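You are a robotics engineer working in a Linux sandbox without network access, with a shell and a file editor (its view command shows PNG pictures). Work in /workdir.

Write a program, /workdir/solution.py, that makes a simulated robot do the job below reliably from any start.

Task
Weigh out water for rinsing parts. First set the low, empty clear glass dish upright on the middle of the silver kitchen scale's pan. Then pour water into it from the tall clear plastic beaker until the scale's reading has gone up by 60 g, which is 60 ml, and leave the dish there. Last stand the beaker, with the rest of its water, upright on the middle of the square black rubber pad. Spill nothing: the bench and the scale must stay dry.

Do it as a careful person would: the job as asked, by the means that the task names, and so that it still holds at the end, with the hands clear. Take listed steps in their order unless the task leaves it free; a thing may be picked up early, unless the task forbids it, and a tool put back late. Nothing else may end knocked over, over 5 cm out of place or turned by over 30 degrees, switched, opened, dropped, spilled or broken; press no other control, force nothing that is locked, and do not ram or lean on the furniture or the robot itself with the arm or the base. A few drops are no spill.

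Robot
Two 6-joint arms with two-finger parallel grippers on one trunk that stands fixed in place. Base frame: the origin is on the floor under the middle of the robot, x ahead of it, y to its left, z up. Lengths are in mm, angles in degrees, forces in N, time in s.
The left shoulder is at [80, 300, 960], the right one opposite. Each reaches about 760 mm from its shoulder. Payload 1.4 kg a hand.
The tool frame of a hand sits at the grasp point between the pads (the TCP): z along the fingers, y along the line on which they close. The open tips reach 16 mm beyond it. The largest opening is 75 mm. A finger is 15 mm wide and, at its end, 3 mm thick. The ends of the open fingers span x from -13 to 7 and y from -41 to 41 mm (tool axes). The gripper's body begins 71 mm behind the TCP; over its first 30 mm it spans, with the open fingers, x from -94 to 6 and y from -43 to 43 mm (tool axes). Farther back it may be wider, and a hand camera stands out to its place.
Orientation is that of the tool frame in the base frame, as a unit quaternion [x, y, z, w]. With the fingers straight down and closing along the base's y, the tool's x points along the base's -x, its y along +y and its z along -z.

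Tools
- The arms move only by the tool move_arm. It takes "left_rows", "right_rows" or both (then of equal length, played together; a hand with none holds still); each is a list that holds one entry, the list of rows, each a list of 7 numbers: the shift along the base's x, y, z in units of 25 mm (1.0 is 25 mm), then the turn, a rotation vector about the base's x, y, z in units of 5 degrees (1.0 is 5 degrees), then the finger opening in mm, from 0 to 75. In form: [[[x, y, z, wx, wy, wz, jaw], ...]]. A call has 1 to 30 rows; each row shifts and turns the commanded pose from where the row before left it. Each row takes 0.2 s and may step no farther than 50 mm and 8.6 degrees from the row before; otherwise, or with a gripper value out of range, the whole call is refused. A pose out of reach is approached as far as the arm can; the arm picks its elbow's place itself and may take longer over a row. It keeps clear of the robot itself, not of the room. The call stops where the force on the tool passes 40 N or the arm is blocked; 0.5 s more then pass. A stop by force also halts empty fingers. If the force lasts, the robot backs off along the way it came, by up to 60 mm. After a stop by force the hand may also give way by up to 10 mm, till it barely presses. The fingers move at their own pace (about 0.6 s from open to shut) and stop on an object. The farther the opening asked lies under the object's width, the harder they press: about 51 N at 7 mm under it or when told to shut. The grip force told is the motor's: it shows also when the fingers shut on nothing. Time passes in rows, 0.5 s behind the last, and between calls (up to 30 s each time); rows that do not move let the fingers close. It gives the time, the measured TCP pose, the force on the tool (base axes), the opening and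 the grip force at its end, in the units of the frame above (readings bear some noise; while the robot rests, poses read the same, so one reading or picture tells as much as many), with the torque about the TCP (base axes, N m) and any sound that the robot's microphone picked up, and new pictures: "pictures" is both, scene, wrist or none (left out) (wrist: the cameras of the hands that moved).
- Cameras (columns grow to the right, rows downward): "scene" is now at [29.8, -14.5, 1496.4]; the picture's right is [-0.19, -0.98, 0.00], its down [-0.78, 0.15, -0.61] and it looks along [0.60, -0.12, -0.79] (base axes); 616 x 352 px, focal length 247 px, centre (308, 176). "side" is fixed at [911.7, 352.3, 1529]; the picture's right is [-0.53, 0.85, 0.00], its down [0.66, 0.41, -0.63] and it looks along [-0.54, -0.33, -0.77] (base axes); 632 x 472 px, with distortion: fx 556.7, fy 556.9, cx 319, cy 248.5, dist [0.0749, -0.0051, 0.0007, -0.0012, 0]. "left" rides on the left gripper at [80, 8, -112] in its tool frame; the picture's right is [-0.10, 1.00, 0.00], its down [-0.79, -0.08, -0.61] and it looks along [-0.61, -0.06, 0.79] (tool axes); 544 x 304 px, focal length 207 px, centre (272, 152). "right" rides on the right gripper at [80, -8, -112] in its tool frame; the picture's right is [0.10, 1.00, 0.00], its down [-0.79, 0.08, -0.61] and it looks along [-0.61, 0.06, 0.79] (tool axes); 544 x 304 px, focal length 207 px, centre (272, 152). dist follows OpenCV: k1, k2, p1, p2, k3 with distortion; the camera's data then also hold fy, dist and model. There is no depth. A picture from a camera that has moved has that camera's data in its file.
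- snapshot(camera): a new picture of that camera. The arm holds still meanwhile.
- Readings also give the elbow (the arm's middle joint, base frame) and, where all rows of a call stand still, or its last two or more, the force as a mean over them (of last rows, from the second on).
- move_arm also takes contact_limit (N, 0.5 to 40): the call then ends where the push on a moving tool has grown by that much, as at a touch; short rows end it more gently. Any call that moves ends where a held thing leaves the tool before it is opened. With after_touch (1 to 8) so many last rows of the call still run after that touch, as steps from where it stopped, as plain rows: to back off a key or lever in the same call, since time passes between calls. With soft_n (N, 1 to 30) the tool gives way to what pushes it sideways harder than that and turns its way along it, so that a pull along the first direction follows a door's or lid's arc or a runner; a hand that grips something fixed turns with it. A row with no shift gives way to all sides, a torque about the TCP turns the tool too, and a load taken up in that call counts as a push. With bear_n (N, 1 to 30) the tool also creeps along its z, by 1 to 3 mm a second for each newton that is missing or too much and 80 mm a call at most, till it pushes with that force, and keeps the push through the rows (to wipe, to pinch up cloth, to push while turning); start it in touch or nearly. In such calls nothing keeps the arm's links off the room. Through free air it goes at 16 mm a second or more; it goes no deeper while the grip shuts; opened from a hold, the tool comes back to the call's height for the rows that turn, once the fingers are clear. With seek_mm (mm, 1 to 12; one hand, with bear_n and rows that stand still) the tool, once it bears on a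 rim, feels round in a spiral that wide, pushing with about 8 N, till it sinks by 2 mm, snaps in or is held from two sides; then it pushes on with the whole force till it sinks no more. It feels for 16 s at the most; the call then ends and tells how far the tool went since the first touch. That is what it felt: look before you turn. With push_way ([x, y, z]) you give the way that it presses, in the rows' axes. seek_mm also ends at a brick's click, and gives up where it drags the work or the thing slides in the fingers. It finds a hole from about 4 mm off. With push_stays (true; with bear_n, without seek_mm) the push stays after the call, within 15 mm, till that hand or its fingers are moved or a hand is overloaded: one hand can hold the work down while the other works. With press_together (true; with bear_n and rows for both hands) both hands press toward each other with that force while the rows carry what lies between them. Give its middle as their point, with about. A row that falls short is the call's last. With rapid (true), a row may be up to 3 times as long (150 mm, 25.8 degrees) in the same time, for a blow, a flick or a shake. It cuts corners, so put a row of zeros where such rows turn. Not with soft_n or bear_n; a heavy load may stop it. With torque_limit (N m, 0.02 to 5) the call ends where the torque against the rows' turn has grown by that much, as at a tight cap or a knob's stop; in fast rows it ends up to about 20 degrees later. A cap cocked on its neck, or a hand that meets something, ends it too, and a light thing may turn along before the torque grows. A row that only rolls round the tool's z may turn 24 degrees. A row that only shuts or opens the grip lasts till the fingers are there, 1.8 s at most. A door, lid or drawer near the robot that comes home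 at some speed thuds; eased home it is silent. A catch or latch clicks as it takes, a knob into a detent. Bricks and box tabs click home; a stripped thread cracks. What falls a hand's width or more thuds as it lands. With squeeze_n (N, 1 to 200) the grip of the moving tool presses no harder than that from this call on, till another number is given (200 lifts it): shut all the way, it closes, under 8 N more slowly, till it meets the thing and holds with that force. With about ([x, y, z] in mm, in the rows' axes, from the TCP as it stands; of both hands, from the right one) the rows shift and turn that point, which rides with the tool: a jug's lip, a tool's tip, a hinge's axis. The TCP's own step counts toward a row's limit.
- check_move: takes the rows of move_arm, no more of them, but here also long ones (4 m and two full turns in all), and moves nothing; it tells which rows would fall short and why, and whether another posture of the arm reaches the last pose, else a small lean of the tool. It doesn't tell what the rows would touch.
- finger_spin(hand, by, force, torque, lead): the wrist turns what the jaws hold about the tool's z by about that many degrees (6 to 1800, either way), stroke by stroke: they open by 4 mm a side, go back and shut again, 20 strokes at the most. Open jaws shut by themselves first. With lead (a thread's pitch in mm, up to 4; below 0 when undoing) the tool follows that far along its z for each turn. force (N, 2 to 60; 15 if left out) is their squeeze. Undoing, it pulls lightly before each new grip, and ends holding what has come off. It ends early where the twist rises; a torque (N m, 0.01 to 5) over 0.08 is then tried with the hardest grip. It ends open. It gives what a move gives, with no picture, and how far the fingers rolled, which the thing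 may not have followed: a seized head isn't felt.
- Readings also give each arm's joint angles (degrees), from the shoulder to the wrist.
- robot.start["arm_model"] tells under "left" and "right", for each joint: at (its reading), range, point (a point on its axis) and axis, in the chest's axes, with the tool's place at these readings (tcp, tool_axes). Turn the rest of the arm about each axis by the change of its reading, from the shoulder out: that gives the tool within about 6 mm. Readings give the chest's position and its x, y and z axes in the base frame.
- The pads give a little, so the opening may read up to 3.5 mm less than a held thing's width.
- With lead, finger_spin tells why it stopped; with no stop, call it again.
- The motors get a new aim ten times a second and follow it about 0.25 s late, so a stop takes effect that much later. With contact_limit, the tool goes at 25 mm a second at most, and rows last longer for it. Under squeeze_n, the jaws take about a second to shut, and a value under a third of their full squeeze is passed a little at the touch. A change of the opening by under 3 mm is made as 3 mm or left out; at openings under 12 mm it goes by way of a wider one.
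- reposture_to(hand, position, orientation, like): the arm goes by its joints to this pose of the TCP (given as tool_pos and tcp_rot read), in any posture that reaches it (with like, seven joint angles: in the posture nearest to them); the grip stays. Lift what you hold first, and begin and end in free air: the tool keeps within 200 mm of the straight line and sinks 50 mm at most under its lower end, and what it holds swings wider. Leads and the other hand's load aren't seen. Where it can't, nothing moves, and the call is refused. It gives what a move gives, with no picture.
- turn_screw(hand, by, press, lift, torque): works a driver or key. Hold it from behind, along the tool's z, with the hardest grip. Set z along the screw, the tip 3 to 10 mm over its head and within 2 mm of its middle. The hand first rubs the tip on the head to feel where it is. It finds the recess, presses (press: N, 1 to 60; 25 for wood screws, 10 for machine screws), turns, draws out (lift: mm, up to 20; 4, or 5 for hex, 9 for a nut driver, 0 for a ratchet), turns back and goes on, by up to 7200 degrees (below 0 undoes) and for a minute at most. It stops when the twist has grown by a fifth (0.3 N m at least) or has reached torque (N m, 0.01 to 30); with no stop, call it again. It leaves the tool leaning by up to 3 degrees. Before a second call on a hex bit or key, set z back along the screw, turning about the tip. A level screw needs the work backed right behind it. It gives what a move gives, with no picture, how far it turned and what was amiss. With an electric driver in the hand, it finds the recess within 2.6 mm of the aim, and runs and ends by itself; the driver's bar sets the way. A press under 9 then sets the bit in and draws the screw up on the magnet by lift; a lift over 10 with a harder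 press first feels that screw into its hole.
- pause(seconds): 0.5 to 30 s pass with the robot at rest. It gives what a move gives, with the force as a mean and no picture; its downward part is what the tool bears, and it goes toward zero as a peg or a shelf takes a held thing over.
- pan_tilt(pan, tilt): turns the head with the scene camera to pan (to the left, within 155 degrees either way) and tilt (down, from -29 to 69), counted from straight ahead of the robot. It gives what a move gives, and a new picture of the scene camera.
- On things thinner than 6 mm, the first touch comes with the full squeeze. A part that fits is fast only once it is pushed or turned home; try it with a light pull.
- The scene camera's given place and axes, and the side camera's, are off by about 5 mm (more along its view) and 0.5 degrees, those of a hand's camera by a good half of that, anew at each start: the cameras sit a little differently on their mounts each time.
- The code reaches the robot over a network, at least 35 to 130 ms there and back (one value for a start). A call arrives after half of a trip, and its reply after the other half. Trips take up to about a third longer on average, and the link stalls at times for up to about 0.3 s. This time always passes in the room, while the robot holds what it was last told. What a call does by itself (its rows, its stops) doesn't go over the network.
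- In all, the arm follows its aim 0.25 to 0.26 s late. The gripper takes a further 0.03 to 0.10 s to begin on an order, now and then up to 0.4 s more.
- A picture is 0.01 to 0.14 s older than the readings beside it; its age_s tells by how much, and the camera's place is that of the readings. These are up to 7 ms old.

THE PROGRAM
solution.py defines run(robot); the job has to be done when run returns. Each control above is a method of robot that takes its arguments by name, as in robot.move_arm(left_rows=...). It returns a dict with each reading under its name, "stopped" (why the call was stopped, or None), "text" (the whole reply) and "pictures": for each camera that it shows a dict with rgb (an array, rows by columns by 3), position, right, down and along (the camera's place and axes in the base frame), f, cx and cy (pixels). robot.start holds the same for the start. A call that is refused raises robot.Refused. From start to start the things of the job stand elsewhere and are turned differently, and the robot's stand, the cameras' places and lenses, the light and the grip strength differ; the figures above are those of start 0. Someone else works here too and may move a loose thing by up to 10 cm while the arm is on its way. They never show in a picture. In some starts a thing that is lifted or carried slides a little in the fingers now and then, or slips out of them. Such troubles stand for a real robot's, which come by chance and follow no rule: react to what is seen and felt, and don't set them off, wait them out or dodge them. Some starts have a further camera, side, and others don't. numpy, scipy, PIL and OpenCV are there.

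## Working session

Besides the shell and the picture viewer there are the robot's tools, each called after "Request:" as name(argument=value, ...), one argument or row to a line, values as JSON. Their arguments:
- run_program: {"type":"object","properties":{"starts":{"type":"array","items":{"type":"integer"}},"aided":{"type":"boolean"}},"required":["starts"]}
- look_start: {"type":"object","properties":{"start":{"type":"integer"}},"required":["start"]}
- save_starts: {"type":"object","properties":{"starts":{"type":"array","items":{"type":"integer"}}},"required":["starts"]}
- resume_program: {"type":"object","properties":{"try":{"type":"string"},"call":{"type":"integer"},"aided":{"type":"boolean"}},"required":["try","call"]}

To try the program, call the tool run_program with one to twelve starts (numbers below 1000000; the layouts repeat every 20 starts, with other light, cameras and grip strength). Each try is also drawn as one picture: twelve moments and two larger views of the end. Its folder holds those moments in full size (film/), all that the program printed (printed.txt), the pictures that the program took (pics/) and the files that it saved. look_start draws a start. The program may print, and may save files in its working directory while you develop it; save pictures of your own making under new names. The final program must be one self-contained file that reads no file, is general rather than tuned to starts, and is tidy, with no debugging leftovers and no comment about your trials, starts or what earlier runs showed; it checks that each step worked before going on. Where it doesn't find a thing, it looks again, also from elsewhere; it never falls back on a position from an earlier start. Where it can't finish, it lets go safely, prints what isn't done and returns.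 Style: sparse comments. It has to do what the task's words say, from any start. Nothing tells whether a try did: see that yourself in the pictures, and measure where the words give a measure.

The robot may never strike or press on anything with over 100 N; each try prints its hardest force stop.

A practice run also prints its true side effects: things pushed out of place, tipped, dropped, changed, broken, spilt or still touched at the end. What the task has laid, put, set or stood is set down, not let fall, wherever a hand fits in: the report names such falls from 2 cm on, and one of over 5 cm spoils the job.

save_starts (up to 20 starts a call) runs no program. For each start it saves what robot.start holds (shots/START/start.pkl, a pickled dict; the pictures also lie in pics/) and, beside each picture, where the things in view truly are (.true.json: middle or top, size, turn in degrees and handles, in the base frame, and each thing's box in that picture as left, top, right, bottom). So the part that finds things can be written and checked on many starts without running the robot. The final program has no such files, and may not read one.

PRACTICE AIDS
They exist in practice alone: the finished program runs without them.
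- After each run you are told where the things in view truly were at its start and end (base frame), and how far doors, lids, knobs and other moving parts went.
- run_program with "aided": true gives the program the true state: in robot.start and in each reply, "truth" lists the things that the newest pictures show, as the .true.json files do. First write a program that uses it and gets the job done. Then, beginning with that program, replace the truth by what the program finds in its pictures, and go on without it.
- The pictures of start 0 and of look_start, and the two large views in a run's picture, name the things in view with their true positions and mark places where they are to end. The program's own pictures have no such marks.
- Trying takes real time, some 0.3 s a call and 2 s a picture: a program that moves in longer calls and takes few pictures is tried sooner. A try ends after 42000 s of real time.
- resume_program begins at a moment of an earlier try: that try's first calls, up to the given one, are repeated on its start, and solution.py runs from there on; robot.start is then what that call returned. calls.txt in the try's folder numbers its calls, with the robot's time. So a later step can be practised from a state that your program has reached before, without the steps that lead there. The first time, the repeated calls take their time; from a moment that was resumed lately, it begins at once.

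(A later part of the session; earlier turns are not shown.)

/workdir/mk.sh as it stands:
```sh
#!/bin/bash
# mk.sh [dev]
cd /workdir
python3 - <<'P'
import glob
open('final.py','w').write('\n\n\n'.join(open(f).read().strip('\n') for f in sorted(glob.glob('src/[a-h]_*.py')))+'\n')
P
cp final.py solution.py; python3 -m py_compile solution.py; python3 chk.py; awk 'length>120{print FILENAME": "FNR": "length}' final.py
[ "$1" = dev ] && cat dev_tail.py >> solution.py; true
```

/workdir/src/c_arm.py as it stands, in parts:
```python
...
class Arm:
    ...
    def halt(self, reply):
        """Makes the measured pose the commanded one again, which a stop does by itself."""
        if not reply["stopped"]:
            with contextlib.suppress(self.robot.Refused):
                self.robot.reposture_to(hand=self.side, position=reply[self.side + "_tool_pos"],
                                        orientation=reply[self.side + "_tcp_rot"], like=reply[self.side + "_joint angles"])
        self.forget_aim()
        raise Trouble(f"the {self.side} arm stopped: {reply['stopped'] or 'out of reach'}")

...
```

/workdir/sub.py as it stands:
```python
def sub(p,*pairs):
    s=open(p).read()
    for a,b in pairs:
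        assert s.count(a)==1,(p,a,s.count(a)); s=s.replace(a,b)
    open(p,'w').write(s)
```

```bash
cd /workdir && cat src/h_job.py dev_tail.py sm.py
```

```text
class Job:
    def __init__(self, robot):
        self.robot, self.survey = robot, Survey()
        self.left, self.right = Arm(robot, "left", self.survey), Arm(robot, "right", self.survey)
        self.head = self.survey.add([5, 5, 6, 0.5, 0.5, 0.5])
        self.bench = Bench(self.survey)
        self.at = self.bench.at
        self.working, self.carried, self.planned, self.hold = None, None, None, None
        self.begun, self.empty_reading, self.poured, self.volume = False, 0, 0, MOST_ML

    # Moving and looking

    def travel(self, arm, pose):
        if arm.goal.p[2] < SAFE_Z - 10:
            arm.move(above(arm.goal), step=20)
        arm.swing_to(pose)

    def park(self, arm):
        self.travel(arm, Pose(np.array([400.0, 410 * arm.outward, 1010]), tool_turn(18 * arm.outward, 60)))

    def use(self, arm):
        if self.working not in (None, arm):
            self.park(self.working)
        self.working = arm

    def look_at(self, arm, point, height=SAFE_Z):
        self.use(arm)
        self.travel(arm, look_pose(arm, point, height))
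        view = arm.look()
        for flat in (self.bench.scale, self.bench.pad):
            flat.confirm(view, 0.72)
        return view

    def overview(self):
        """Finds the scale and the pad with the head's camera."""
        self.use(None)
        for pan, tilt in ((0, 52), (-20, 48), (20, 48), (0, 40), (0, 62)):
            view = View(self.robot.pan_tilt(pan=pan, tilt=tilt)["pictures"]["scene"], distant=True)
            if all([self.bench.scale.search(view), self.bench.pad.search(view)]):
                self.bench.mat.search(view)
                camera, head = view.camera, self.head
                self.survey.update(view, lambda x: Pose(camera.p + x[head][:3], turn(x[head][3:]) @ camera.R))
                return view
        raise Trouble("the scale or the pad can't be found")

    def survey_bench(self):
        scene = self.overview()
        pad = self.bench.pad.to_world()
        views = [scene, self.look_at(self.left, (pad + self.bench.pan) / 2, SAFE_Z + 50),
                 self.look_at(self.left, pad + [100, -40, 30], SAFE_Z + 20),
                 self.look_at(self.right, pad + [50, -80, 30], SAFE_Z + 70)]
        for vessel in (BEAKER, DISH):
            self.at[vessel] = self.search(vessel, views)
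        self.bench.map_clutter(scene)

    def search(self, vessel, views):
        """Takes the likeliest place on the whole bench, and makes sure of it from close by."""
        points = bench_grid(BENCH).reshape(-1, 3)
        points = points[np.minimum(self.left.distance(points), self.right.distance(points)) < 740]
        for _ in range(6):
            bases, leans = self.bench.resting(vessel, points)
            guess = bases[match_scores(views, vessel, bases, leans, blur=1.0).argmax()]
            nearer = min(self.left, self.right, key=lambda arm: arm.distance(guess))
            view = self.look_at(nearer, guess + vessel.height / 2 * Z)
            base = find_standing(view, vessel, guess, self.bench.resting, 30, 0.43)
            if base is not None:
                return base
            views, points = [*views, view], points[np.linalg.norm(bases - guess, axis=1) > 25]
        raise Trouble(f"the {vessel.name} can't be found standing on the bench")

    def spot(self, vessel, view):
        """Notes where a view has a vessel standing, and tells how far that is from where it was expected."""
        base = find_standing(view, vessel, self.at[vessel], self.bench.resting)
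        if base is None:
            raise Trouble(f"the {vessel.name} is not where it was")
        shift, self.at[vessel] = np.linalg.norm(base - self.at[vessel]), base
        return shift

    # Taking, carrying and setting down

    def take(self, vessel, plan):
        """Grips a vessel. Returns False, with the hand clear, if it turns out to stand elsewhere."""
        _, arm, hold, yaw = plan
        if self.spot(vessel, self.look_at(arm, self.at[vessel] + vessel.height / 2 * Z)) > 20:
            return False
        arm.jaw = vessel.opening
        self.travel(arm, above(self.bench.way_in(vessel, hold, self.at[vessel], yaw)[0]))
        passed = []
        for stage, (step, allowed) in enumerate(((15, 20), (12, 14), (8, 12))):
            passed.append(self.bench.way_in(vessel, hold, self.at[vessel], yaw)[stage])
            arm.move(passed[-1], step=step)
            arm.settle(tries=2 * stage)
            try:
                astray = self.spot(vessel, arm.look()) > allowed
            except Trouble:
                astray = True
            if astray:
                arm.move(*passed[::-1], above(passed[0]), step=12)
                return False
        arm.set_jaw(0, squeeze_n=vessel.squeeze)
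        self.carried, self.planned, self.hold = vessel, hold, hold
        self.check_hold()
        arm.weight, arm.weight_at = self.weight_of(vessel), (25 * Z - hold.p) @ hold.R
        return True

    def weight_of(self, vessel):
        return vessel.weight + 0.0098 * self.poured * (1 if vessel is DISH else -1)

    def holds(self):
        return self.carried and self.carried.grip_range[0] < self.working.opening < self.carried.grip_range[1]

    def check_hold(self):
        """Measures where the vessel sits in the fingers."""
        if not self.holds():
            raise Trouble(f"the {self.carried.name} is not in the hand")
        view = self.working.look()
        self.hold = find_held(view, self.carried, self.working.pose, self.planned, self.hold)
        return view

    def stance(self):
        """Foot and yaw of the carried vessel."""
        goal = self.working.goal
        R = goal.R @ self.hold.R.T
        return np.r_[goal.p - R @ self.hold.p, azimuth(R[:, 0])]

    def carry(self, stops, while_firm=False):
        """Goes through the stops in short stages, and makes up for any sliding after each."""
        stages = [stage for a, b in zip(stops, stops[1:])
                  for stage in np.linspace(a, b, int(np.linalg.norm((b - a)[:2]) / 150) + 2)[1:]]
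        for index, stage in enumerate([stops[0], *stages]):
            for _ in range(3):
                hold = self.hold
                self.working.move(hand_for(hold, stage[:3], stage[3]), step=15 if index else 8)
                self.working.settle(4, 1)
                view = self.check_hold()
                if while_firm and self.hold.p[2] > LOOSE_HOLD:
                    return view
                if self.hold.p[2] - hold.p[2] < 6:
                    break
        return view

    def put(self, where, flat=None):
        """Sets the carried vessel down at where(), which is asked anew as the view improves."""
        arm, vessel = self.working, self.carried
        _, stops = self.bench.onward(arm, vessel, self.hold, self.stance(), where())
        if stops is None:
            raise Trouble(f"there is no room to set the {vessel.name} down")
        view, yaw = self.carry(stops), stops[-1][3]
        if flat:
            flat.confirm(view, 0.45)
        arm.move(hand_for(self.hold, where() + 12 * Z, yaw), step=6)
        arm.settle()
        self.check_hold()
        self.release(where(), yaw)

    def release(self, base, yaw):
        """Lowers the carried vessel until its stand bears it, lets go and draws back."""
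        arm, vessel = self.working, self.carried
        arm.move(hand_for(self.hold, base - Z, yaw), step=4)
        arm.bear(0)
        self.at[vessel], self.carried = base, None
        arm.set_jaw(vessel.opening)
        back, up = (12, 40) if vessel is DISH else (66, 6)
        arm.move(shifted(arm.goal, up * Z - back * heading(azimuth(arm.goal.R[:, 2]))), step=10)
        arm.move(above(arm.goal), step=20)

    def put_aside(self):
        """Sets the carried vessel on the nearest free spot that has room for the hand."""
        arm, vessel, here = self.working, self.carried, self.stance()
        spots = sorted(self.bench.free_spots(vessel), key=lambda spot: np.linalg.norm(spot - here[:3]))[:40]
        aside = max(spots, key=lambda spot: min(self.bench.onward(arm, vessel, self.hold, here, spot)[0], 12))
        self.put(lambda: aside)

    def relay(self, vessel, takers, end=None):
        """Has one arm set a vessel where the other can take it on."""
        bench, start = self.bench, self.at[vessel]

        def cost(spot):
            # The pad is the beaker's last place, so it serves only where nothing else does.
            if vessel is BEAKER and bench.pad.gap(spot) < 0:
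                return 800
            return max(self.left.distance(spot), self.right.distance(spot)) + 0.15 * np.linalg.norm(spot - start)

        spots = sorted((spot for spot in bench.free_spots(vessel) if cost(spot) <= 800), key=cost)
        for taker, spot in itertools.product(takers, spots):
            plan = bench.plan(self.right if taker is self.left else self.left, vessel, start, spot)
            if plan and bench.plan(taker, vessel, spot, end):
                if self.take(vessel, plan):
                    self.put(lambda: spot)
                return
        raise Trouble(f"no arm can bring the {vessel.name} to its place")

    def bring(self, vessel):
        """Sets a vessel in its place, and looks how well that went."""
        bench, arms = self.bench, (self.left, self.right)
        if not self.carried:
            plans = [bench.plan(arm, vessel, self.at[vessel], bench.place_for(vessel)) for arm in arms]
            if not any(plans):
                return self.relay(vessel, arms, bench.place_for(vessel))
            if not self.take(vessel, max(filter(None, plans), key=lambda plan: round(plan.merit / 4))):
                return
        self.put(lambda: bench.place_for(vessel), bench.scale if vessel is DISH else bench.pad)
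        self.inspect(vessel)

    def inspect(self, *vessels):
        """Looks from above where vessels stand that should be in their places."""
        middle = np.mean([self.bench.place_for(vessel) for vessel in vessels], 0)
        view = self.look_at(self.left, middle + 15 * Z, SAFE_Z + 50 * (len(vessels) - 1))
        for vessel in vessels:
            self.spot(vessel, view)

    def in_place(self, vessel):
        if vessel not in self.at or vessel is self.carried:
            return False
        allowed = 13 if vessel is DISH and self.begun else 9
        return np.linalg.norm(self.at[vessel] - self.bench.place_for(vessel)) < allowed

    # Pouring

    def watch(self, index=0):
        poses = watch_poses(self.right, self.bench.scale.to_world(DISPLAY))
        if not poses:
            raise Trouble("the right hand can't get a view of the scale's display")
        self.right.jaw = 4.0
        self.right.swing_to(shifted(poses[index % len(poses)], WATCH_WAY))
        self.right.move(poses[index % len(poses)], step=20)

    def reading(self):
        """The scale's reading, once two looks in a row agree on it."""
        for index in range(1, 4):
            last = None
            for _ in range(5):
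                self.robot.pause(seconds=0.6)
                grams = read_display(self.right.look(), self.bench.scale)
                if grams is not None and grams == last:
                    return grams
                last = grams
            self.right.move(shifted(self.right.goal, WATCH_WAY))
            self.watch(index)
        raise Trouble("the scale's display can't be read")

    def weigh(self):
        grams = self.reading()
        if not self.begun:
            self.empty_reading = grams
        gain = grams - self.empty_reading - self.poured
        if gain < -2:
            raise Trouble("the scale's reading has dropped")
        self.poured += gain
        self.volume += gain * (1 - DIP_SHARE) / DIP_SHARE
        self.left.weight = self.weight_of(BEAKER)

    def weighed(self):
        return self.poured >= WANTED_G - 1

    def pour(self):
        bench, arm = self.bench, self.left
        plan = bench.plan(arm, BEAKER, self.at[BEAKER])
        if not plan:
            return self.relay(BEAKER, [arm])
        if not self.take(BEAKER, plan):
            return
        dish = self.at[DISH]
        yaw = max(arm.bearing(dish) - np.arange(10, 31, 5),
                  key=lambda yaw: arm.least_slack([pour_pose(self.hold, dish, yaw, tilt) for tilt in (0, 50, 85)]))
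        foot = pour_pose(self.hold, dish, yaw, 0).p - turn(Z * yaw) @ self.hold.p
        self.carry(bench.way(arm, BEAKER, self.hold, self.stance(), np.r_[foot, yaw])[1], while_firm=True)
        if self.hold.p[2] <= LOOSE_HOLD:
            self.watch()
            try:
                self.dose(dish, yaw)
            finally:
                self.right.move(shifted(self.right.goal, WATCH_WAY))
                self.park(self.right)
        if not self.weighed():
            self.put_aside()

    def dose(self, dish, yaw):
        """Pours in brisk dips, since a slow trickle runs down the beaker's wall, and weighs after each."""
        arm, rest = self.left, 0.0

        def tilts(start, end, pace):
            angles = np.linspace(start, end, int(np.ceil(abs(end - start) / pace)) + 1)
            return [pour_pose(self.hold, dish, yaw, angle) for angle in angles]

        if self.begun:
            # A new grip tips the beaker a little differently, so reckon with more water than it seemed to hold.
            self.volume += 20
        self.weigh()
        try:
            while not self.weighed():
                if self.volume <= kept_at(STEEPEST) + BRIM_ML + 1:
                    raise GiveUp("the beaker has too little water")
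                portion = np.clip(0.72 * (WANTED_G - self.poured), 2, 40)
                peak = tilt_keeping(self.volume - BRIM_ML - portion / DIP_SHARE)
                last_rest, rest = rest, tilt_keeping(self.volume + 25)
                arm.move(*tilts(last_rest, rest, 4))
                if self.spot(DISH, self.check_hold()) > 12:
                    raise Trouble("the dish has moved")
                self.at[DISH] = dish
                if self.hold.p[2] > LOOSE_HOLD:
                    break
                arm.move(pour_pose(self.hold, dish, yaw, rest))
                arm.settle(1.0)
                self.begun, self.volume = True, kept_at(peak) + BRIM_ML
                rise = [pour_pose(self.hold, dish, yaw, angle) for angle in np.arange(peak, rest, -3)[::-1]]
                arm.follow([*rise, *tilts(peak, rest, 6)])
                self.weigh()
        finally:
            if self.holds():
                arm.move(*tilts(rest, 0, 5))
        self.weigh()

    # The whole job

    def free_hand(self):
        if self.holds():
            self.put_aside()
        elif self.carried:
            self.carried, self.working.weight = None, 0
            self.working.move(shifted(self.working.goal, 40 * Z), step=10)

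    def next_step(self):
        """Does the first thing that is still to do. Returns True once a last look finds all in place."""
        if not self.in_place(DISH):
            self.bring(DISH)
        elif not self.weighed():
            self.pour()
        elif not self.in_place(BEAKER):
            self.bring(BEAKER)
        else:
            self.inspect(DISH, BEAKER)
            return self.in_place(DISH) and self.in_place(BEAKER)
        return False

    def work(self):
        for arm in (self.left, self.right):
            self.park(arm)
            arm.calibrate_mount()
        for _ in range(10):
            try:
                self.free_hand()
                self.survey_bench()
                if any(self.next_step() for _ in range(12)):
                    return
            except Trouble as trouble:
                print(f"Looking again, since {trouble}.")
        raise GiveUp("too many things went wrong")

    def withdraw(self):
        """Leaves nothing in the hands, and the hands clear."""
        with contextlib.suppress(Trouble):
            self.free_hand()
        if self.holds():
            here = self.stance()
            self.release(self.bench.resting(self.carried, here[:3]).p, here[3])
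        self.use(None)

    def undone(self):
        steps = {"the dish is not on the middle of the pan": self.in_place(DISH),
                 f"{self.poured} g are poured instead of {WANTED_G} g": abs(self.poured - WANTED_G) <= 3,
                 "the beaker is not on the middle of the pad": self.in_place(BEAKER)}
        return [step for step, done in steps.items() if not done]


def run(robot):
    job = Job(robot)
    try:
        job.work()
    except (GiveUp, Trouble, robot.Refused) as reason:
        print(f"Giving up, since {reason}.")
        with contextlib.suppress(Trouble, robot.Refused):
            job.withdraw()
    undone = job.undone()
    print(f"Not done: {'; '.join(undone)}." if undone else f"Done: the reading went up by {job.poured} g.")


# ---- development wrapper
import pickle, traceback
np.set_printoptions(precision=1, suppress=True, linewidth=200)
_f = open("dbg.txt", "w")
def dbg(*a): print(*a, file=_f, flush=True)
class Spy:
    def __init__(s, robot):
        s.r = robot; s.Refused = robot.Refused; s.start = robot.start; s.log = []; s.truth = {t['name']: t for t in robot.start.get('truth', [])}
    def __getattr__(s, name):
        def call(**kw):
            tag = ' '.join(f.name for f in traceback.extract_stack() if f.name in ('survey_bench', 'search', 'take', 'check_hold', 'inspect', 'reading', 'dose'))
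            r = getattr(s.r, name)(**kw); s.log.append((tag, name, kw, r))
            s.truth.update({t['name']: t for t in r.get('truth', [])})
            ex = [l for l in r['text'].split('\n') if l and not l.startswith(('left_', 'right_', 'chest', 'head', 'clock', 'left joints', 'right joints'))]
            if name != 'pan_tilt' and name != 'snapshot' and (ex or r['stopped']): dbg('   !', len(s.log), r['stopped'], ex)
            return r
        return call
_job = None
def _wrap(cls, name, before=None, after=None):
    f = getattr(cls, name)
    def g(s, *a, **k):
        if before: before(s, *a, **k)
        r = f(s, *a, **k)
        if after: after(s, r, *a, **k)
        return r
    setattr(cls, name, g)
def _show(tag, vessel, base):
    j = _job; t = j.robot.truth.get({'dish': 'glass rinsing dish', 'beaker': 'plastic water beaker'}[vessel.name]); e = ''
    if t and base is not None and 'kitchen scale pan' in j.robot.truth:
        shift = np.r_[j.bench.pan[:2] - j.robot.truth['kitchen scale pan']['top'][:2], 0]
        e = f"err {base + vessel.height / 2 * Z - t['centre'] - shift} tilt {t['tilt']}"
    dbg(vessel.name, len(j.robot.log), tag, base, e)
_ms, _fs, _best = match_scores, find_standing, [0]
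def match_scores(*a, **k):
    r = _ms(*a, **k); _best[0] = r.max(); return r
def find_standing(view, vessel, expected, *a):
    r = _fs(view, vessel, expected, *a); _show(('sure' if len(a) > 1 else 'spot') + ' %.2f' % _best[0], vessel, r); return r
def _held(j, view):
    arm, v = j.working, j.carried; R = arm.pose.R @ j.hold.R.T
    _show(f'held {_best[0]:.2f} 0 {j.hold.p} w {arm.opening} off {arm.pose.p - arm.goal.p}', v, arm.pose.p + R @ (v.height / 2 * Z - j.hold.p) - v.height / 2 * Z)
_wrap(Job, '__init__', after=lambda j, r, *a: globals().update(_job=j))
_wrap(Job, 'check_hold', after=_held)
_wrap(Job, 'take', before=lambda j, v, p: dbg('take', v.name, p.arm.side, round(p.merit, 1), p.hold.p, round(np.degrees(np.arccos(-p.hold.R[2, 2]))), round(p.yaw)))
_wrap(Job, 'put_aside', before=lambda j: dbg('aside', j.stance()))
_wrap(Job, 'inspect', after=lambda j, r, *vs: [dbg('OFF BY', v.name, j.at[v] - j.bench.place_for(v)) for v in vs])
_wrap(Job, 'weigh', after=lambda j, r: dbg('WEIGH', j.poured, 'volume', round(j.volume)))
_wrap(Trouble, '__init__', before=lambda t, m: dbg('TROUBLE', len(_job.robot.log), m))
_run = run
def run(robot):
    robot = Spy(robot)
    try: _run(robot)
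    except Exception: dbg(traceback.format_exc()); print('CRASHED')
    finally: dbg('UNDONE', _job.undone()); pickle.dump((robot.start, robot.log), open('log.pkl', 'wb'))
# sm.py runs... : short summary of dbg.txt
import sys,re,numpy as np
for run in sys.argv[1:]:
    L=open(run+'/dbg.txt').read().split('\n'); out=[]; last={}; mins={}; pul=[]; errs=[]; bad=0
    for l in L:
        m=re.match(r'(dish|beaker) (\d+) held ([\d.-]+) ([\d.-]+) \[(.*?)\]',l)
        e=re.search(r'err \[(.*?)\] tilt (\S+)',l); e=np.array(e[1].split(),float) if e else None
        if m:
            z=float(m[5].split()[2]); mins['held']=min(mins.get('held',9),float(m[3]))
            if m[1] in last and abs(z-last[m[1]])>7: out.append(f'SLIDE {m[1]}@{m[2]} {last[m[1]]:.0f}>{z:.0f}')
            last[m[1]]=z
            if e is not None and (abs(e[2])>6 or np.abs(e[:2]).max()>10): out.append(f'HELDERR@{m[2]} {e}')
        m=re.match(r'(dish|beaker) (\d+) (spot|sure|guess) ([\d.-]+)',l)
        if m:
            mins[m[3]]=min(mins.get(m[3],9),float(m[4]))
            if 'None' in l: out.append(f'NONE {m[1]} {m[3]}@{m[2]} {m[4]}')
            if e is not None and np.abs(e[:2]).max()>11: out.append(f'ERR {m[1]} {m[3]}@{m[2]} {e}')
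        if l.startswith('take'): w=l.split(); out.append(f'take {w[1]} {w[2][0]} {w[3]}'); last.pop(w[1],0)
        if l.startswith('WEIGH'): pul.append(l.split()[1])
        if l.startswith(('TROUBLE','aside','POURED','OFF BY','UNDONE','shows')) or (l.startswith('   !') and 'left the tool' not in l) or 'Error' in l or 'GiveUp:' in l: out.append(re.sub(r'\s+',' ',re.sub('stopped in row.*?: |; the commanded.*','',l))[:110])
        if l.startswith('  look') and ' False ' in l: bad+=1
    print('==',run[5:],'|','; '.join(out),'| pulses',' '.join(pul),'| min',mins)
```

```bash
cd /workdir && python3 - <<'P'
from sub import sub
sub('src/c_arm.py',('''        if not reply["stopped"]:
            with contextlib.suppress(self.robot.Refused):
                self.robot.reposture_to(hand=self.side, position=reply[self.side + "_tool_pos"],
                                        orientation=reply[self.side + "_tcp_rot"], like=reply[self.side + "_joint angles"])
''','''        if not reply["stopped"]:
            position, orientation, like = (reply[f"{self.side}_{key}"] for key in ("tool_pos", "tcp_rot", "joint angles"))
            with contextlib.suppress(self.robot.Refused):
                self.robot.reposture_to(hand=self.side, position=position, orientation=orientation, like=like)
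'''))
P
./mk.sh dev; awk 'length>120 {print FILENAME": "FNR": "$0}' src/*.py
```

```text
undefined set() attrs set()
unused [] []
final.py: 490: 122
src/c_arm.py: 151:             position, orientation, like = (reply[f"{self.side}_{key}"] for key in ("tool_pos", "tcp_rot", "joint angles"))
```

```bash
cd /workdir && python3 - <<'P'
from sub import sub
sub('src/c_arm.py',('''            position, orientation, like = (reply[f"{self.side}_{key}"] for key in ("tool_pos", "tcp_rot", "joint angles"))
''','''            position, rotation, like = (reply[f"{self.side}_{key}"] for key in ("tool_pos", "tcp_rot", "joint angles"))
'''),('orientation=orientation','orientation=rotation'))
P
./mk.sh dev
```

```text
undefined set() attrs set()
unused [] []
```

Request:
run_program(
  starts=[120,121,122,123,124,125,126,127,128,129],
  aided=true,
)

```text
start 120: the program ran to its end; ended at 727 s after 491 calls; force stops 0; side effects: none; picture: runs/020_start120/film.png
truly, at the start (base frame, mm): glass rinsing dish middle [640.0, -80.0, 790.0], turned -1.0 degrees; kitchen scale pan top [638.0, 80.0, 778.0], turned -90.0 degrees; plastic water beaker middle [496.0, -227.0, 808.0], turned 3.0 degrees; black rubber pad middle [510.0, -100.0, 760.0], turned 180.0 degrees; steel parts dish middle [590.0, 320.0, 781.0], turned 180.0 degrees; kitchen scale tare button middle [534.0, 25.0, 779.0], slid to -0.0 (shut 0.0, open 2.0); masking tape middle [570.0, 550.0, 772.0], turned 180.0 degrees
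truly, at the end (base frame, mm): glass rinsing dish middle [640.0, 82.0, 808.0], turned 1.0 degrees; kitchen scale pan top [638.0, 80.0, 778.0], turned -90.0 degrees; plastic water beaker middle [724.0, 224.0, 808.0], turned 44.0 degrees; black rubber pad middle [510.0, -100.0, 760.0], turned 180.0 degrees; salmon soldering mat middle [525.0, -448.0, 761.0], turned 180.0 degrees; black memory chip middle [502.0, -504.0, 763.0], turned -149.0 degrees; square processor chip middle [480.0, -525.0, 763.0], turned -172.0 degrees; blue repaired board middle [550.0, -510.0, 764.0], turned -168.0 degrees; masking tape middle [570.0, 550.0, 772.0], turned 180.0 degrees; steel parts dish middle [599.0, 312.0, 781.0], turned 170.0 degrees; cut shield lid middle [590.0, -500.0, 763.0], turned -103.0 degrees; red precision screwdriver middle [697.0, -475.0, 819.0], turned 180.0 degrees; blue precision screwdriver middle [697.0, -503.0, 819.0], turned 180.0 degrees; yellow precision screwdriver middle [697.0, -531.0, 819.0], turned 180.0 degrees; yellow oil bottle cap middle [584.0, -668.0, 828.0], turned 180.0 degrees; black driver stand middle [695.0, -500.0, 781.0], turned 180.0 degrees
truly, parts that move: kitchen scale tare button slides from 0 (shut) to 2 (open) mm: -0 at the start, -0 to -0 on the way, -0 at the end; top bench drawer slides from 0 (shut) to 340 (open) mm: 0 at the start, 0 to 0 on the way, 0 at the end; soldering heat knob turns from 0 (shut) to 90 (open) degrees: 0 at the start, 0 to 0 on the way, 0 at the end; desk fan speed dial turns from 0 (shut) to 120 (open) degrees: 0 at the start, 0 to 0 on the way, 0 at the end; desk fan vanes turns from 0 (shut) to 180 (open) degrees: -0 at the start, -0 to -0 on the way, -0 at the end; shallow bench drawer slides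 from 0 (shut) to 340 (open) mm: 0 at the start, 0 to 0 on the way, 0 at the end; middle bench drawer slides from 0 (shut) to 340 (open) mm: 0 at the start, 0 to 0 on the way, 0 at the end
Looking again, since the left arm stopped: stopped in row 5 (left hand): the held thing left the tool; the commanded pose is now the measured one.
Looking again, since the scale's reading has dropped.
Looking again, since the scale or the pad has moved.
Looking again, since the scale's reading has dropped.
Looking again, since the scale or the pad has moved.
Looking again, since the scale's reading has dropped.
Looking again, since the scale's reading has dropped.
Looking again, since the scale or the pad has moved.
Looking again, since the scale or the pad has moved.
Giving up, since too many things went wrong.
Not done: 0 g are poured instead of 60 g; the beaker is not on the middle of the pad.

start 121: the program ran to its end; ended at 429 s after 329 calls; force stops 0; side effects: none; picture: runs/020_start121/film.png
truly, at the start (base frame, mm): glass rinsing dish middle [623.0, -22.0, 790.0], turned 177.0 degrees; kitchen scale pan top [588.0, 130.0, 778.0], turned -90.0 degrees; plastic water beaker middle [428.0, -225.0, 808.0], turned -150.0 degrees; black rubber pad middle [460.0, -50.0, 760.0], turned -180.0 degrees; steel parts dish middle [540.0, 370.0, 781.0], turned 180.0 degrees; kitchen scale tare button middle [484.0, 75.0, 779.0], slid to -0.0 (shut 0.0, open 2.0); kitchen scale middle [570.0, 130.0, 769.0], turned -90.0 degrees
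truly, at the end (base frame, mm): glass rinsing dish middle [587.0, 131.0, 808.0], turned -173.0 degrees; kitchen scale pan top [588.0, 130.0, 778.0], turned -90.0 degrees; plastic water beaker middle [462.0, -54.0, 809.0], turned -133.0 degrees; black rubber pad middle [460.0, -50.0, 760.0], turned 180.0 degrees; kitchen scale tare button middle [484.0, 75.0, 779.0], slid to -0.0 (shut 0.0, open 2.0); kitchen scale middle [570.0, 130.0, 769.0], turned -90.0 degrees; square processor chip middle [430.0, -475.0, 763.0], turned -172.0 degrees; salmon soldering mat middle [475.0, -398.0, 761.0], turned -180.0 degrees; blue repaired board middle [500.0, -460.0, 764.0], turned -168.0 degrees; cut shield lid middle [540.0, -450.0, 763.0], turned -103.0 degrees; red precision screwdriver middle [647.0, -424.0, 819.0], turned 180.0 degrees; blue precision screwdriver middle [647.0, -452.0, 819.0], turned 180.0 degrees; yellow oil bottle cap middle [535.0, -618.0, 828.0], turned -180.0 degrees; yellow precision screwdriver middle [647.0, -480.0, 819.0], turned 180.0 degrees; yellow oil bottle middle [535.0, -618.0, 786.0], turned -180.0 degrees; black driver stand middle [645.0, -450.0, 781.0], turned 180.0 degrees
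truly, parts that move: kitchen scale tare button slides from 0 (shut) to 2 (open) mm: -0 at the start, -0 to -0 on the way, -0 at the end; soldering heat knob turns from 0 (shut) to 90 (open) degrees: 0 at the start, 0 to 0 on the way, 0 at the end; top bench drawer slides from 0 (shut) to 340 (open) mm: 0 at the start, 0 to 0 on the way, 0 at the end; desk fan speed dial turns from 0 (shut) to 120 (open) degrees: 0 at the start, 0 to 0 on the way, 0 at the end; shallow bench drawer slides from 0 (shut) to 340 (open) mm: 0 at the start, 0 to 0 on the way, 0 at the end; desk fan vanes turns from 0 (shut) to 180 (open) degrees: -0 at the start, -0 to -0 on the way, -0 at the end; middle bench drawer slides from 0 (shut) to 340 (open) mm: 0 at the start, 0 to 0 on the way, 0 at the end
Looking again, since the left arm stopped: stopped in row 3 (left hand): the held thing left the tool; the commanded pose is now the measured one.
Done: the reading went up by 60 g.

start 122: the program ran to its end; ended at 254 s after 193 calls; force stops 0; side effects: none; picture: runs/020_start122/film.png
truly, at the start (base frame, mm): glass rinsing dish middle [676.0, -130.0, 790.0], turned 90.0 degrees; kitchen scale pan top [638.0, 80.0, 778.0], turned -90.0 degrees; plastic water beaker middle [543.0, -278.0, 808.0], turned -135.0 degrees; black rubber pad middle [499.0, -116.0, 760.0], turned -171.0 degrees; steel parts dish middle [590.0, 320.0, 781.0], turned 180.0 degrees; kitchen scale tare button middle [534.0, 25.0, 779.0], slid to -0.0 (shut 0.0, open 2.0); masking tape middle [570.0, 550.0, 772.0], turned 180.0 degrees
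truly, at the end (base frame, mm): glass rinsing dish middle [641.0, 82.0, 808.0], turned 104.0 degrees; kitchen scale pan top [638.0, 80.0, 778.0], turned -90.0 degrees; plastic water beaker middle [501.0, -115.0, 809.0], turned -143.0 degrees; black rubber pad middle [499.0, -116.0, 760.0], turned -171.0 degrees; kitchen scale tare button middle [534.0, 25.0, 779.0], slid to -0.0 (shut 0.0, open 2.0); kitchen scale middle [620.0, 80.0, 769.0], turned -90.0 degrees; salmon soldering mat middle [525.0, -448.0, 761.0], turned 180.0 degrees; square processor chip middle [480.0, -525.0, 763.0], turned -172.0 degrees; black memory chip middle [502.0, -504.0, 763.0], turned -149.0 degrees; blue repaired board middle [550.0, -510.0, 764.0], turned -168.0 degrees; cut shield lid middle [590.0, -500.0, 763.0], turned -103.0 degrees; red precision screwdriver middle [697.0, -475.0, 819.0], turned 180.0 degrees; blue precision screwdriver middle [697.0, -503.0, 819.0], turned 180.0 degrees; steel parts dish middle [590.0, 320.0, 781.0], turned 180.0 degrees; yellow oil bottle cap middle [584.0, -668.0, 828.0], turned 180.0 degrees; yellow precision screwdriver middle [697.0, -531.0, 819.0], turned 180.0 degrees
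truly, parts that move: kitchen scale tare button slides from 0 (shut) to 2 (open) mm: -0 at the start, -0 to -0 on the way, -0 at the end; top bench drawer slides from 0 (shut) to 340 (open) mm: 0 at the start, 0 to 0 on the way, 0 at the end; soldering heat knob turns from 0 (shut) to 90 (open) degrees: 0 at the start, 0 to 0 on the way, 0 at the end; curing start key slides from 0 (shut) to 2 (open) mm: -0 at the start, -0 to -0 on the way, -0 at the end; middle bench drawer slides from 0 (shut) to 340 (open) mm: 0 at the start, 0 to 0 on the way, 0 at the end; desk fan speed dial turns from 0 (shut) to 120 (open) degrees: 0 at the start, 0 to 0 on the way, 0 at the end; desk fan vanes turns from 0 (shut) to 180 (open) degrees: -0 at the start, -0 to -0 on the way, -0 at the end; shallow bench drawer slides from 0 (shut) to 340 (open) mm: 0 at the start, 0 to 0 on the way, 0 at the end
Done: the reading went up by 61 g.

start 123: the program ran to its end; ended at 211 s after 173 calls; force stops 0; side effects: none; picture: runs/020_start123/film.png
truly, at the start (base frame, mm): glass rinsing dish middle [675.0, -37.0, 790.0], turned 72.0 degrees; kitchen scale pan top [638.0, 130.0, 778.0], turned -90.0 degrees; plastic water beaker middle [483.0, -185.0, 808.0], turned -21.0 degrees; black rubber pad middle [510.0, -50.0, 760.0], turned 180.0 degrees; steel parts dish middle [590.0, 370.0, 781.0], turned 180.0 degrees; kitchen scale tare button middle [534.0, 75.0, 779.0], slid to -0.0 (shut 0.0, open 2.0); kitchen scale middle [620.0, 130.0, 769.0], turned -90.0 degrees
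truly, at the end (base frame, mm): glass rinsing dish middle [641.0, 129.0, 808.0], turned 53.0 degrees; kitchen scale pan top [638.0, 130.0, 778.0], turned -90.0 degrees; plastic water beaker middle [511.0, -50.0, 809.0], turned -10.0 degrees; black rubber pad middle [510.0, -50.0, 760.0], turned 180.0 degrees; kitchen scale tare button middle [534.0, 75.0, 779.0], slid to -0.0 (shut 0.0, open 2.0); kitchen scale middle [620.0, 130.0, 769.0], turned -90.0 degrees; square processor chip middle [480.0, -475.0, 763.0], turned -172.0 degrees; salmon soldering mat middle [525.0, -398.0, 761.0], turned 180.0 degrees; blue repaired board middle [550.0, -460.0, 764.0], turned -168.0 degrees; cut shield lid middle [590.0, -450.0, 763.0], turned -103.0 degrees; yellow oil bottle cap middle [584.0, -618.0, 828.0], turned 180.0 degrees; red precision screwdriver middle [697.0, -425.0, 819.0], turned 180.0 degrees; blue precision screwdriver middle [697.0, -453.0, 819.0], turned 180.0 degrees; yellow precision screwdriver middle [697.0, -481.0, 819.0], turned 180.0 degrees; yellow oil bottle middle [584.0, -618.0, 786.0], turned 180.0 degrees; steel parts dish middle [590.0, 370.0, 781.0], turned 180.0 degrees
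truly, parts that move: kitchen scale tare button slides from 0 (shut) to 2 (open) mm: -0 at the start, -0 to -0 on the way, -0 at the end; soldering heat knob turns from 0 (shut) to 90 (open) degrees: 0 at the start, 0 to 0 on the way, 0 at the end; top bench drawer slides from 0 (shut) to 340 (open) mm: 0 at the start, 0 to 0 on the way, 0 at the end; desk fan speed dial turns from 0 (shut) to 120 (open) degrees: 0 at the start, 0 to 0 on the way, 0 at the end; desk fan vanes turns from 0 (shut) to 180 (open) degrees: -0 at the start, -0 to -0 on the way, -0 at the end; shallow bench drawer slides from 0 (shut) to 340 (open) mm: 0 at the start, 0 to 0 on the way, 0 at the end; middle bench drawer slides from 0 (shut) to 340 (open) mm: 0 at the start, 0 to 0 on the way, 0 at the end
Done: the reading went up by 61 g.

start 124: the program ran to its end; ended at 218 s after 176 calls; force stops 0; side effects: none; picture: runs/020_start124/film.png
truly, at the start (base frame, mm): glass rinsing dish middle [640.0, -92.0, 790.0], turned -20.0 degrees; kitchen scale pan top [588.0, 80.0, 778.0], turned -90.0 degrees; plastic water beaker middle [416.0, -242.0, 808.0], turned 104.0 degrees; black rubber pad middle [460.0, -100.0, 760.0], turned 180.0 degrees; steel parts dish middle [540.0, 320.0, 781.0], turned 180.0 degrees; kitchen scale tare button middle [484.0, 25.0, 779.0], slid to -0.0 (shut 0.0, open 2.0); masking tape middle [520.0, 550.0, 772.0], turned 180.0 degrees; kitchen scale middle [570.0, 80.0, 769.0], turned -90.0 degrees; salmon soldering mat middle [475.0, -448.0, 761.0], turned 180.0 degrees
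truly, at the end (base frame, mm): glass rinsing dish middle [589.0, 79.0, 808.0], turned -10.0 degrees; kitchen scale pan top [588.0, 80.0, 778.0], turned -90.0 degrees; plastic water beaker middle [463.0, -102.0, 809.0], turned 130.0 degrees; black rubber pad middle [460.0, -100.0, 760.0], turned 180.0 degrees; kitchen scale tare button middle [484.0, 25.0, 779.0], slid to -0.0 (shut 0.0, open 2.0); kitchen scale middle [570.0, 80.0, 769.0], turned -90.0 degrees; salmon soldering mat middle [475.0, -448.0, 761.0], turned 180.0 degrees; black memory chip middle [452.0, -504.0, 763.0], turned -149.0 degrees; square processor chip middle [430.0, -525.0, 763.0], turned -172.0 degrees; blue repaired board middle [500.0, -510.0, 764.0], turned -168.0 degrees; cut shield lid middle [540.0, -500.0, 763.0], turned -103.0 degrees; red precision screwdriver middle [647.0, -475.0, 819.0], turned 180.0 degrees; blue precision screwdriver middle [647.0, -503.0, 819.0], turned 180.0 degrees; yellow precision screwdriver middle [647.0, -531.0, 819.0], turned 180.0 degrees; steel parts dish middle [540.0, 320.0, 781.0], turned 180.0 degrees; black driver stand middle [645.0, -500.0, 781.0], turned 180.0 degrees
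truly, parts that move: kitchen scale tare button slides from 0 (shut) to 2 (open) mm: -0 at the start, -0 to -0 on the way, -0 at the end; soldering heat knob turns from 0 (shut) to 90 (open) degrees: 0 at the start, 0 to 0 on the way, 0 at the end; top bench drawer slides from 0 (shut) to 340 (open) mm: 0 at the start, 0 to 0 on the way, 0 at the end; desk fan speed dial turns from 0 (shut) to 120 (open) degrees: 0 at the start, 0 to 0 on the way, 0 at the end; desk fan vanes turns from 0 (shut) to 180 (open) degrees: -0 at the start, -0 to -0 on the way, -0 at the end; middle bench drawer slides from 0 (shut) to 340 (open) mm: 0 at the start, 0 to 0 on the way, 0 at the end; shallow bench drawer slides from 0 (shut) to 340 (open) mm: 0 at the start, 0 to 0 on the way, 0 at the end
Done: the reading went up by 60 g.

start 125: the program ran to its end; ended at 210 s after 171 calls; force stops 0; side effects: none; picture: runs/020_start125/film.png
truly, at the start (base frame, mm): glass rinsing dish middle [677.0, -53.0, 790.0], turned -97.0 degrees; kitchen scale pan top [638.0, 130.0, 778.0], turned -90.0 degrees; plastic water beaker middle [575.0, -199.0, 808.0], turned -85.0 degrees; black rubber pad middle [498.0, -52.0, 760.0], turned -179.0 degrees; kitchen scale tare button middle [534.0, 75.0, 779.0], slid to -0.0 (shut 0.0, open 2.0); salmon soldering mat middle [525.0, -398.0, 761.0], turned 180.0 degrees; black memory chip middle [502.0, -454.0, 763.0], turned -149.0 degrees
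truly, at the end (base frame, mm): glass rinsing dish middle [633.0, 134.0, 808.0], turned -114.0 degrees; kitchen scale pan top [638.0, 130.0, 778.0], turned -90.0 degrees; plastic water beaker middle [502.0, -52.0, 809.0], turned -84.0 degrees; black rubber pad middle [498.0, -52.0, 760.0], turned -179.0 degrees; kitchen scale tare button middle [534.0, 75.0, 779.0], slid to -0.0 (shut 0.0, open 2.0); kitchen scale middle [620.0, 130.0, 769.0], turned -90.0 degrees; black memory chip middle [502.0, -454.0, 763.0], turned -149.0 degrees; salmon soldering mat middle [525.0, -398.0, 761.0], turned 180.0 degrees; blue repaired board middle [550.0, -460.0, 764.0], turned -168.0 degrees; yellow oil bottle cap middle [584.0, -618.0, 828.0], turned 180.0 degrees; red precision screwdriver middle [697.0, -425.0, 819.0], turned 180.0 degrees; blue precision screwdriver middle [697.0, -453.0, 819.0], turned 180.0 degrees; yellow precision screwdriver middle [697.0, -481.0, 819.0], turned 180.0 degrees; yellow oil bottle middle [584.0, -618.0, 786.0], turned 180.0 degrees; top bench drawer middle [629.0, 171.0, 646.0], slid to 0.0 (shut 0.0, open 340.0); steel parts dish middle [590.0, 370.0, 781.0], turned 180.0 degrees
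truly, parts that move: kitchen scale tare button slides from 0 (shut) to 2 (open) mm: -0 at the start, -0 to -0 on the way, -0 at the end; top bench drawer slides from 0 (shut) to 340 (open) mm: 0 at the start, 0 to 0 on the way, 0 at the end; soldering heat knob turns from 0 (shut) to 90 (open) degrees: 0 at the start, 0 to 0 on the way, 0 at the end; desk fan speed dial turns from 0 (shut) to 120 (open) degrees: 0 at the start, 0 to 0 on the way, 0 at the end; desk fan vanes turns from 0 (shut) to 180 (open) degrees: -0 at the start, -0 to -0 on the way, -0 at the end; shallow bench drawer slides from 0 (shut) to 340 (open) mm: 0 at the start, 0 to 0 on the way, 0 at the end; middle bench drawer slides from 0 (shut) to 340 (open) mm: 0 at the start, 0 to 0 on the way, 0 at the end
Done: the reading went up by 61 g.

start 126: the program ran to its end; ended at 198 s after 164 calls; force stops 0; side effects: none; picture: runs/020_start126/film.png
truly, at the start (base frame, mm): glass rinsing dish middle [663.0, -77.0, 790.0], turned 169.0 degrees; kitchen scale pan top [638.0, 130.0, 778.0], turned -90.0 degrees; plastic water beaker middle [500.0, -230.0, 808.0], turned -62.0 degrees; black rubber pad middle [506.0, -63.0, 760.0], turned -91.0 degrees; square processor chip middle [480.0, -475.0, 763.0], turned -172.0 degrees; steel parts dish middle [590.0, 370.0, 781.0], turned 180.0 degrees; patterned cloth scrap middle [399.0, -720.0, 760.0], its own corners [[475.0, -706.0, 760.0], [364.0, -651.0, 760.0], [323.0, -734.0, 760.0], [435.0, -788.0, 760.0]], 100% lying open; black computer mouse middle [423.0, -724.0, 777.0], turned 158.0 degrees; salmon soldering mat middle [525.0, -398.0, 761.0], turned 180.0 degrees; phone screen middle [116.0, -750.0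, 767.0], turned to -0.0 degrees (shut 0.0, open 115.0); black smartphone middle [116.0, -750.0, 763.0], turned 172.0 degrees; left mouse button middle [451.0, -721.0, 781.0], slid to -0.0 (shut 0.0, open 1.0); blue repaired board middle [550.0, -460.0, 764.0], turned -168.0 degrees; kitchen scale tare button middle [534.0, 75.0, 779.0], slid to -0.0 (shut 0.0, open 2.0); right mouse button middle [440.0, -749.0, 780.0], slid to -0.0 (shut 0.0, open 1.0); yellow oil bottle cap middle [584.0, -618.0, 828.0], turned 180.0 degrees
truly, at the end (base frame, mm): glass rinsing dish middle [640.0, 131.0, 808.0], turned 160.0 degrees; kitchen scale pan top [638.0, 130.0, 778.0], turned -90.0 degrees; plastic water beaker middle [505.0, -66.0, 809.0], turned -51.0 degrees; black rubber pad middle [506.0, -63.0, 760.0], turned -91.0 degrees; kitchen scale tare button middle [534.0, 75.0, 779.0], slid to -0.0 (shut 0.0, open 2.0); kitchen scale middle [620.0, 130.0, 769.0], turned -90.0 degrees; square processor chip middle [480.0, -475.0, 763.0], turned -172.0 degrees; salmon soldering mat middle [525.0, -398.0, 761.0], turned 180.0 degrees; blue repaired board middle [550.0, -460.0, 764.0], turned -168.0 degrees; cut shield lid middle [590.0, -450.0, 763.0], turned -103.0 degrees; yellow oil bottle cap middle [584.0, -618.0, 828.0], turned 180.0 degrees; red precision screwdriver middle [697.0, -425.0, 819.0], turned 180.0 degrees; blue precision screwdriver middle [697.0, -453.0, 819.0], turned 180.0 degrees; yellow precision screwdriver middle [697.0, -481.0, 819.0], turned 180.0 degrees; yellow oil bottle middle [584.0, -618.0, 786.0], turned 180.0 degrees; small shield plate middle [549.0, -624.0, 760.0], turned 180.0 degrees
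truly, parts that move: phone screen turns from 0 (shut) to 115 (open) degrees: -0 at the start, -0 to -0 on the way, -0 at the end; left mouse button slides from 0 (shut) to 1 (open) mm: -0 at the start, -0 to -0 on the way, -0 at the end; kitchen scale tare button slides from 0 (shut) to 2 (open) mm: -0 at the start, -0 to -0 on the way, -0 at the end; right mouse button slides from 0 (shut) to 1 (open) mm: -0 at the start, -0 to -0 on the way, -0 at the end; soldering heat knob turns from 0 (shut) to 90 (open) degrees: 0 at the start, 0 to 0 on the way, 0 at the end; top bench drawer slides from 0 (shut) to 340 (open) mm: 0 at the start, 0 to 0 on the way, 0 at the end; desk fan speed dial turns from 0 (shut) to 120 (open) degrees: 0 at the start, 0 to 0 on the way, 0 at the end; desk fan vanes turns from 0 (shut) to 180 (open) degrees: -0 at the start, -0 to -0 on the way, -0 at the end
Done: the reading went up by 61 g.

start 127: the program ran to its end; ended at 190 s after 158 calls; force stops 0; side effects: none; picture: runs/020_start127/film.png
truly, at the start (base frame, mm): glass rinsing dish middle [678.0, 3.0, 790.0], turned 96.0 degrees; kitchen scale pan top [638.0, 180.0, 778.0], turned -90.0 degrees; plastic water beaker middle [547.0, -123.0, 808.0], turned -118.0 degrees; black rubber pad middle [510.0, 0.0, 760.0], turned 180.0 degrees; kitchen scale tare button middle [534.0, 125.0, 779.0], slid to -0.0 (shut 0.0, open 2.0); kitchen scale middle [620.0, 180.0, 769.0], turned -90.0 degrees
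truly, at the end (base frame, mm): glass rinsing dish middle [639.0, 180.0, 808.0], turned 90.0 degrees; kitchen scale pan top [638.0, 180.0, 778.0], turned -90.0 degrees; plastic water beaker middle [507.0, -1.0, 809.0], turned -111.0 degrees; black rubber pad middle [510.0, 0.0, 760.0], turned 180.0 degrees; kitchen scale tare button middle [534.0, 125.0, 779.0], slid to -0.0 (shut 0.0, open 2.0); kitchen scale middle [620.0, 180.0, 769.0], turned -90.0 degrees; square processor chip middle [480.0, -425.0, 763.0], turned -172.0 degrees; black memory chip middle [502.0, -404.0, 763.0], turned -149.0 degrees; salmon soldering mat middle [525.0, -348.0, 761.0], turned 180.0 degrees; blue repaired board middle [550.0, -410.0, 764.0], turned -168.0 degrees; yellow oil bottle cap middle [584.0, -568.0, 828.0], turned 180.0 degrees; cut shield lid middle [590.0, -400.0, 763.0], turned -103.0 degrees; yellow oil bottle middle [584.0, -568.0, 786.0], turned 180.0 degrees; small shield plate middle [549.0, -574.0, 760.0], turned 180.0 degrees; long white connector middle [593.0, -537.0, 761.0], turned 180.0 degrees; amber flux bottle cap middle [599.0, -618.0, 820.0], turned 180.0 degrees
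truly, parts that move: kitchen scale tare button slides from 0 (shut) to 2 (open) mm: -0 at the start, -0 to -0 on the way, -0 at the end; top bench drawer slides from 0 (shut) to 340 (open) mm: 0 at the start, 0 to 0 on the way, 0 at the end; soldering heat knob turns from 0 (shut) to 90 (open) degrees: 0 at the start, 0 to 0 on the way, 0 at the end; desk fan speed dial turns from 0 (shut) to 120 (open) degrees: 0 at the start, 0 to 0 on the way, 0 at the end; shallow bench drawer slides from 0 (shut) to 340 (open) mm: 0 at the start, 0 to 0 on the way, 0 at the end; desk fan vanes turns from 0 (shut) to 180 (open) degrees: -0 at the start, -0 to -0 on the way, -0 at the end; middle bench drawer slides from 0 (shut) to 340 (open) mm: 0 at the start, 0 to 0 on the way, 0 at the end
Done: the reading went up by 61 g.

start 128: the program ran to its end; ended at 206 s after 176 calls; force stops 0; side effects: none; picture: runs/020_start128/film.png
truly, at the start (base frame, mm): glass rinsing dish middle [686.0, -64.0, 790.0], turned -82.0 degrees; kitchen scale pan top [638.0, 130.0, 778.0], turned -90.0 degrees; plastic water beaker middle [484.0, -195.0, 808.0], turned -97.0 degrees; black rubber pad middle [510.0, -50.0, 760.0], turned 180.0 degrees; steel parts dish middle [590.0, 370.0, 781.0], turned 180.0 degrees; kitchen scale tare button middle [534.0, 75.0, 779.0], slid to -0.0 (shut 0.0, open 2.0); salmon soldering mat middle [525.0, -398.0, 761.0], turned 180.0 degrees; kitchen scale middle [620.0, 130.0, 769.0], turned -90.0 degrees; black memory chip middle [502.0, -454.0, 763.0], turned -149.0 degrees; square processor chip middle [480.0, -475.0, 763.0], turned -172.0 degrees
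truly, at the end (base frame, mm): glass rinsing dish middle [637.0, 132.0, 808.0], turned -94.0 degrees; kitchen scale pan top [638.0, 130.0, 778.0], turned -90.0 degrees; plastic water beaker middle [511.0, -51.0, 809.0], turned -85.0 degrees; black rubber pad middle [510.0, -50.0, 760.0], turned 180.0 degrees; kitchen scale tare button middle [534.0, 75.0, 779.0], slid to -0.0 (shut 0.0, open 2.0); kitchen scale middle [620.0, 130.0, 769.0], turned -90.0 degrees; square processor chip middle [480.0, -475.0, 763.0], turned -172.0 degrees; black memory chip middle [502.0, -454.0, 763.0], turned -149.0 degrees; salmon soldering mat middle [525.0, -398.0, 761.0], turned 180.0 degrees; blue repaired board middle [550.0, -460.0, 764.0], turned -168.0 degrees; cut shield lid middle [590.0, -450.0, 763.0], turned -103.0 degrees; yellow oil bottle cap middle [584.0, -618.0, 828.0], turned 180.0 degrees; red precision screwdriver middle [697.0, -425.0, 819.0], turned 180.0 degrees; blue precision screwdriver middle [697.0, -453.0, 819.0], turned 180.0 degrees; yellow precision screwdriver middle [697.0, -481.0, 819.0], turned 180.0 degrees; yellow oil bottle middle [584.0, -618.0, 786.0], turned 180.0 degrees
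truly, parts that move: kitchen scale tare button slides from 0 (shut) to 2 (open) mm: -0 at the start, -0 to -0 on the way, -0 at the end; top bench drawer slides from 0 (shut) to 340 (open) mm: 0 at the start, 0 to 0 on the way, 0 at the end; soldering heat knob turns from 0 (shut) to 90 (open) degrees: 0 at the start, 0 to 0 on the way, 0 at the end; desk fan speed dial turns from 0 (shut) to 120 (open) degrees: 0 at the start, 0 to 0 on the way, 0 at the end; shallow bench drawer slides from 0 (shut) to 340 (open) mm: 0 at the start, 0 to 0 on the way, 0 at the end; desk fan vanes turns from 0 (shut) to 180 (open) degrees: -0 at the start, -0 to -0 on the way, -0 at the end; middle bench drawer slides from 0 (shut) to 340 (open) mm: 0 at the start, 0 to 0 on the way, 0 at the end
Done: the reading went up by 61 g.

start 129: the program ran to its end; ended at 204 s after 158 calls; force stops 0; side effects: none; picture: runs/020_start129/film.png
truly, at the start (base frame, mm): glass rinsing dish middle [675.0, -31.0, 790.0], turned -103.0 degrees; kitchen scale pan top [638.0, 130.0, 778.0], turned -90.0 degrees; plastic water beaker middle [528.0, -217.0, 808.0], turned 18.0 degrees; black rubber pad middle [510.0, -50.0, 760.0], turned 180.0 degrees; steel parts dish middle [590.0, 370.0, 781.0], turned 180.0 degrees; kitchen scale tare button middle [534.0, 75.0, 779.0], slid to -0.0 (shut 0.0, open 2.0); salmon soldering mat middle [525.0, -398.0, 761.0], turned 180.0 degrees; kitchen scale middle [620.0, 130.0, 769.0], turned -90.0 degrees
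truly, at the end (base frame, mm): glass rinsing dish middle [637.0, 130.0, 808.0], turned -121.0 degrees; kitchen scale pan top [638.0, 130.0, 778.0], turned -90.0 degrees; plastic water beaker middle [508.0, -49.0, 809.0], turned 29.0 degrees; black rubber pad middle [510.0, -50.0, 760.0], turned 180.0 degrees; kitchen scale tare button middle [534.0, 75.0, 779.0], slid to -0.0 (shut 0.0, open 2.0); kitchen scale middle [620.0, 130.0, 769.0], turned -90.0 degrees; salmon soldering mat middle [525.0, -398.0, 761.0], turned 180.0 degrees; blue repaired board middle [550.0, -460.0, 764.0], turned -168.0 degrees; yellow oil bottle cap middle [584.0, -618.0, 828.0], turned 180.0 degrees; red precision screwdriver middle [697.0, -425.0, 819.0], turned 180.0 degrees; blue precision screwdriver middle [697.0, -453.0, 819.0], turned 180.0 degrees; yellow oil bottle middle [584.0, -618.0, 786.0], turned 180.0 degrees; yellow precision screwdriver middle [697.0, -481.0, 819.0], turned 180.0 degrees; blue soldering iron middle [805.0, 48.0, 794.0], turned 180.0 degrees; top bench drawer middle [629.0, 171.0, 646.0], slid to 0.0 (shut 0.0, open 340.0); steel parts dish middle [590.0, 370.0, 781.0], turned 180.0 degrees
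truly, parts that move: kitchen scale tare button slides from 0 (shut) to 2 (open) mm: -0 at the start, -0 to -0 on the way, -0 at the end; top bench drawer slides from 0 (shut) to 340 (open) mm: 0 at the start, 0 to 0 on the way, 0 at the end; left mouse button slides from 0 (shut) to 1 (open) mm: -0 at the start, -0 to -0 on the way, -0 at the end; shallow bench drawer slides from 0 (shut) to 340 (open) mm: 0 at the start, 0 to 0 on the way, 0 at the end; soldering heat knob turns from 0 (shut) to 90 (open) degrees: 0 at the start, 0 to 0 on the way, 0 at the end; desk fan speed dial turns from 0 (shut) to 120 (open) degrees: 0 at the start, 0 to 0 on the way, 0 at the end; desk fan vanes turns from 0 (shut) to 180 (open) degrees: -0 at the start, -0 to -0 on the way, -0 at the end; middle bench drawer slides from 0 (shut) to 340 (open) mm: 0 at the start, 0 to 0 on the way, 0 at the end
Done: the reading went up by 59 g.
```

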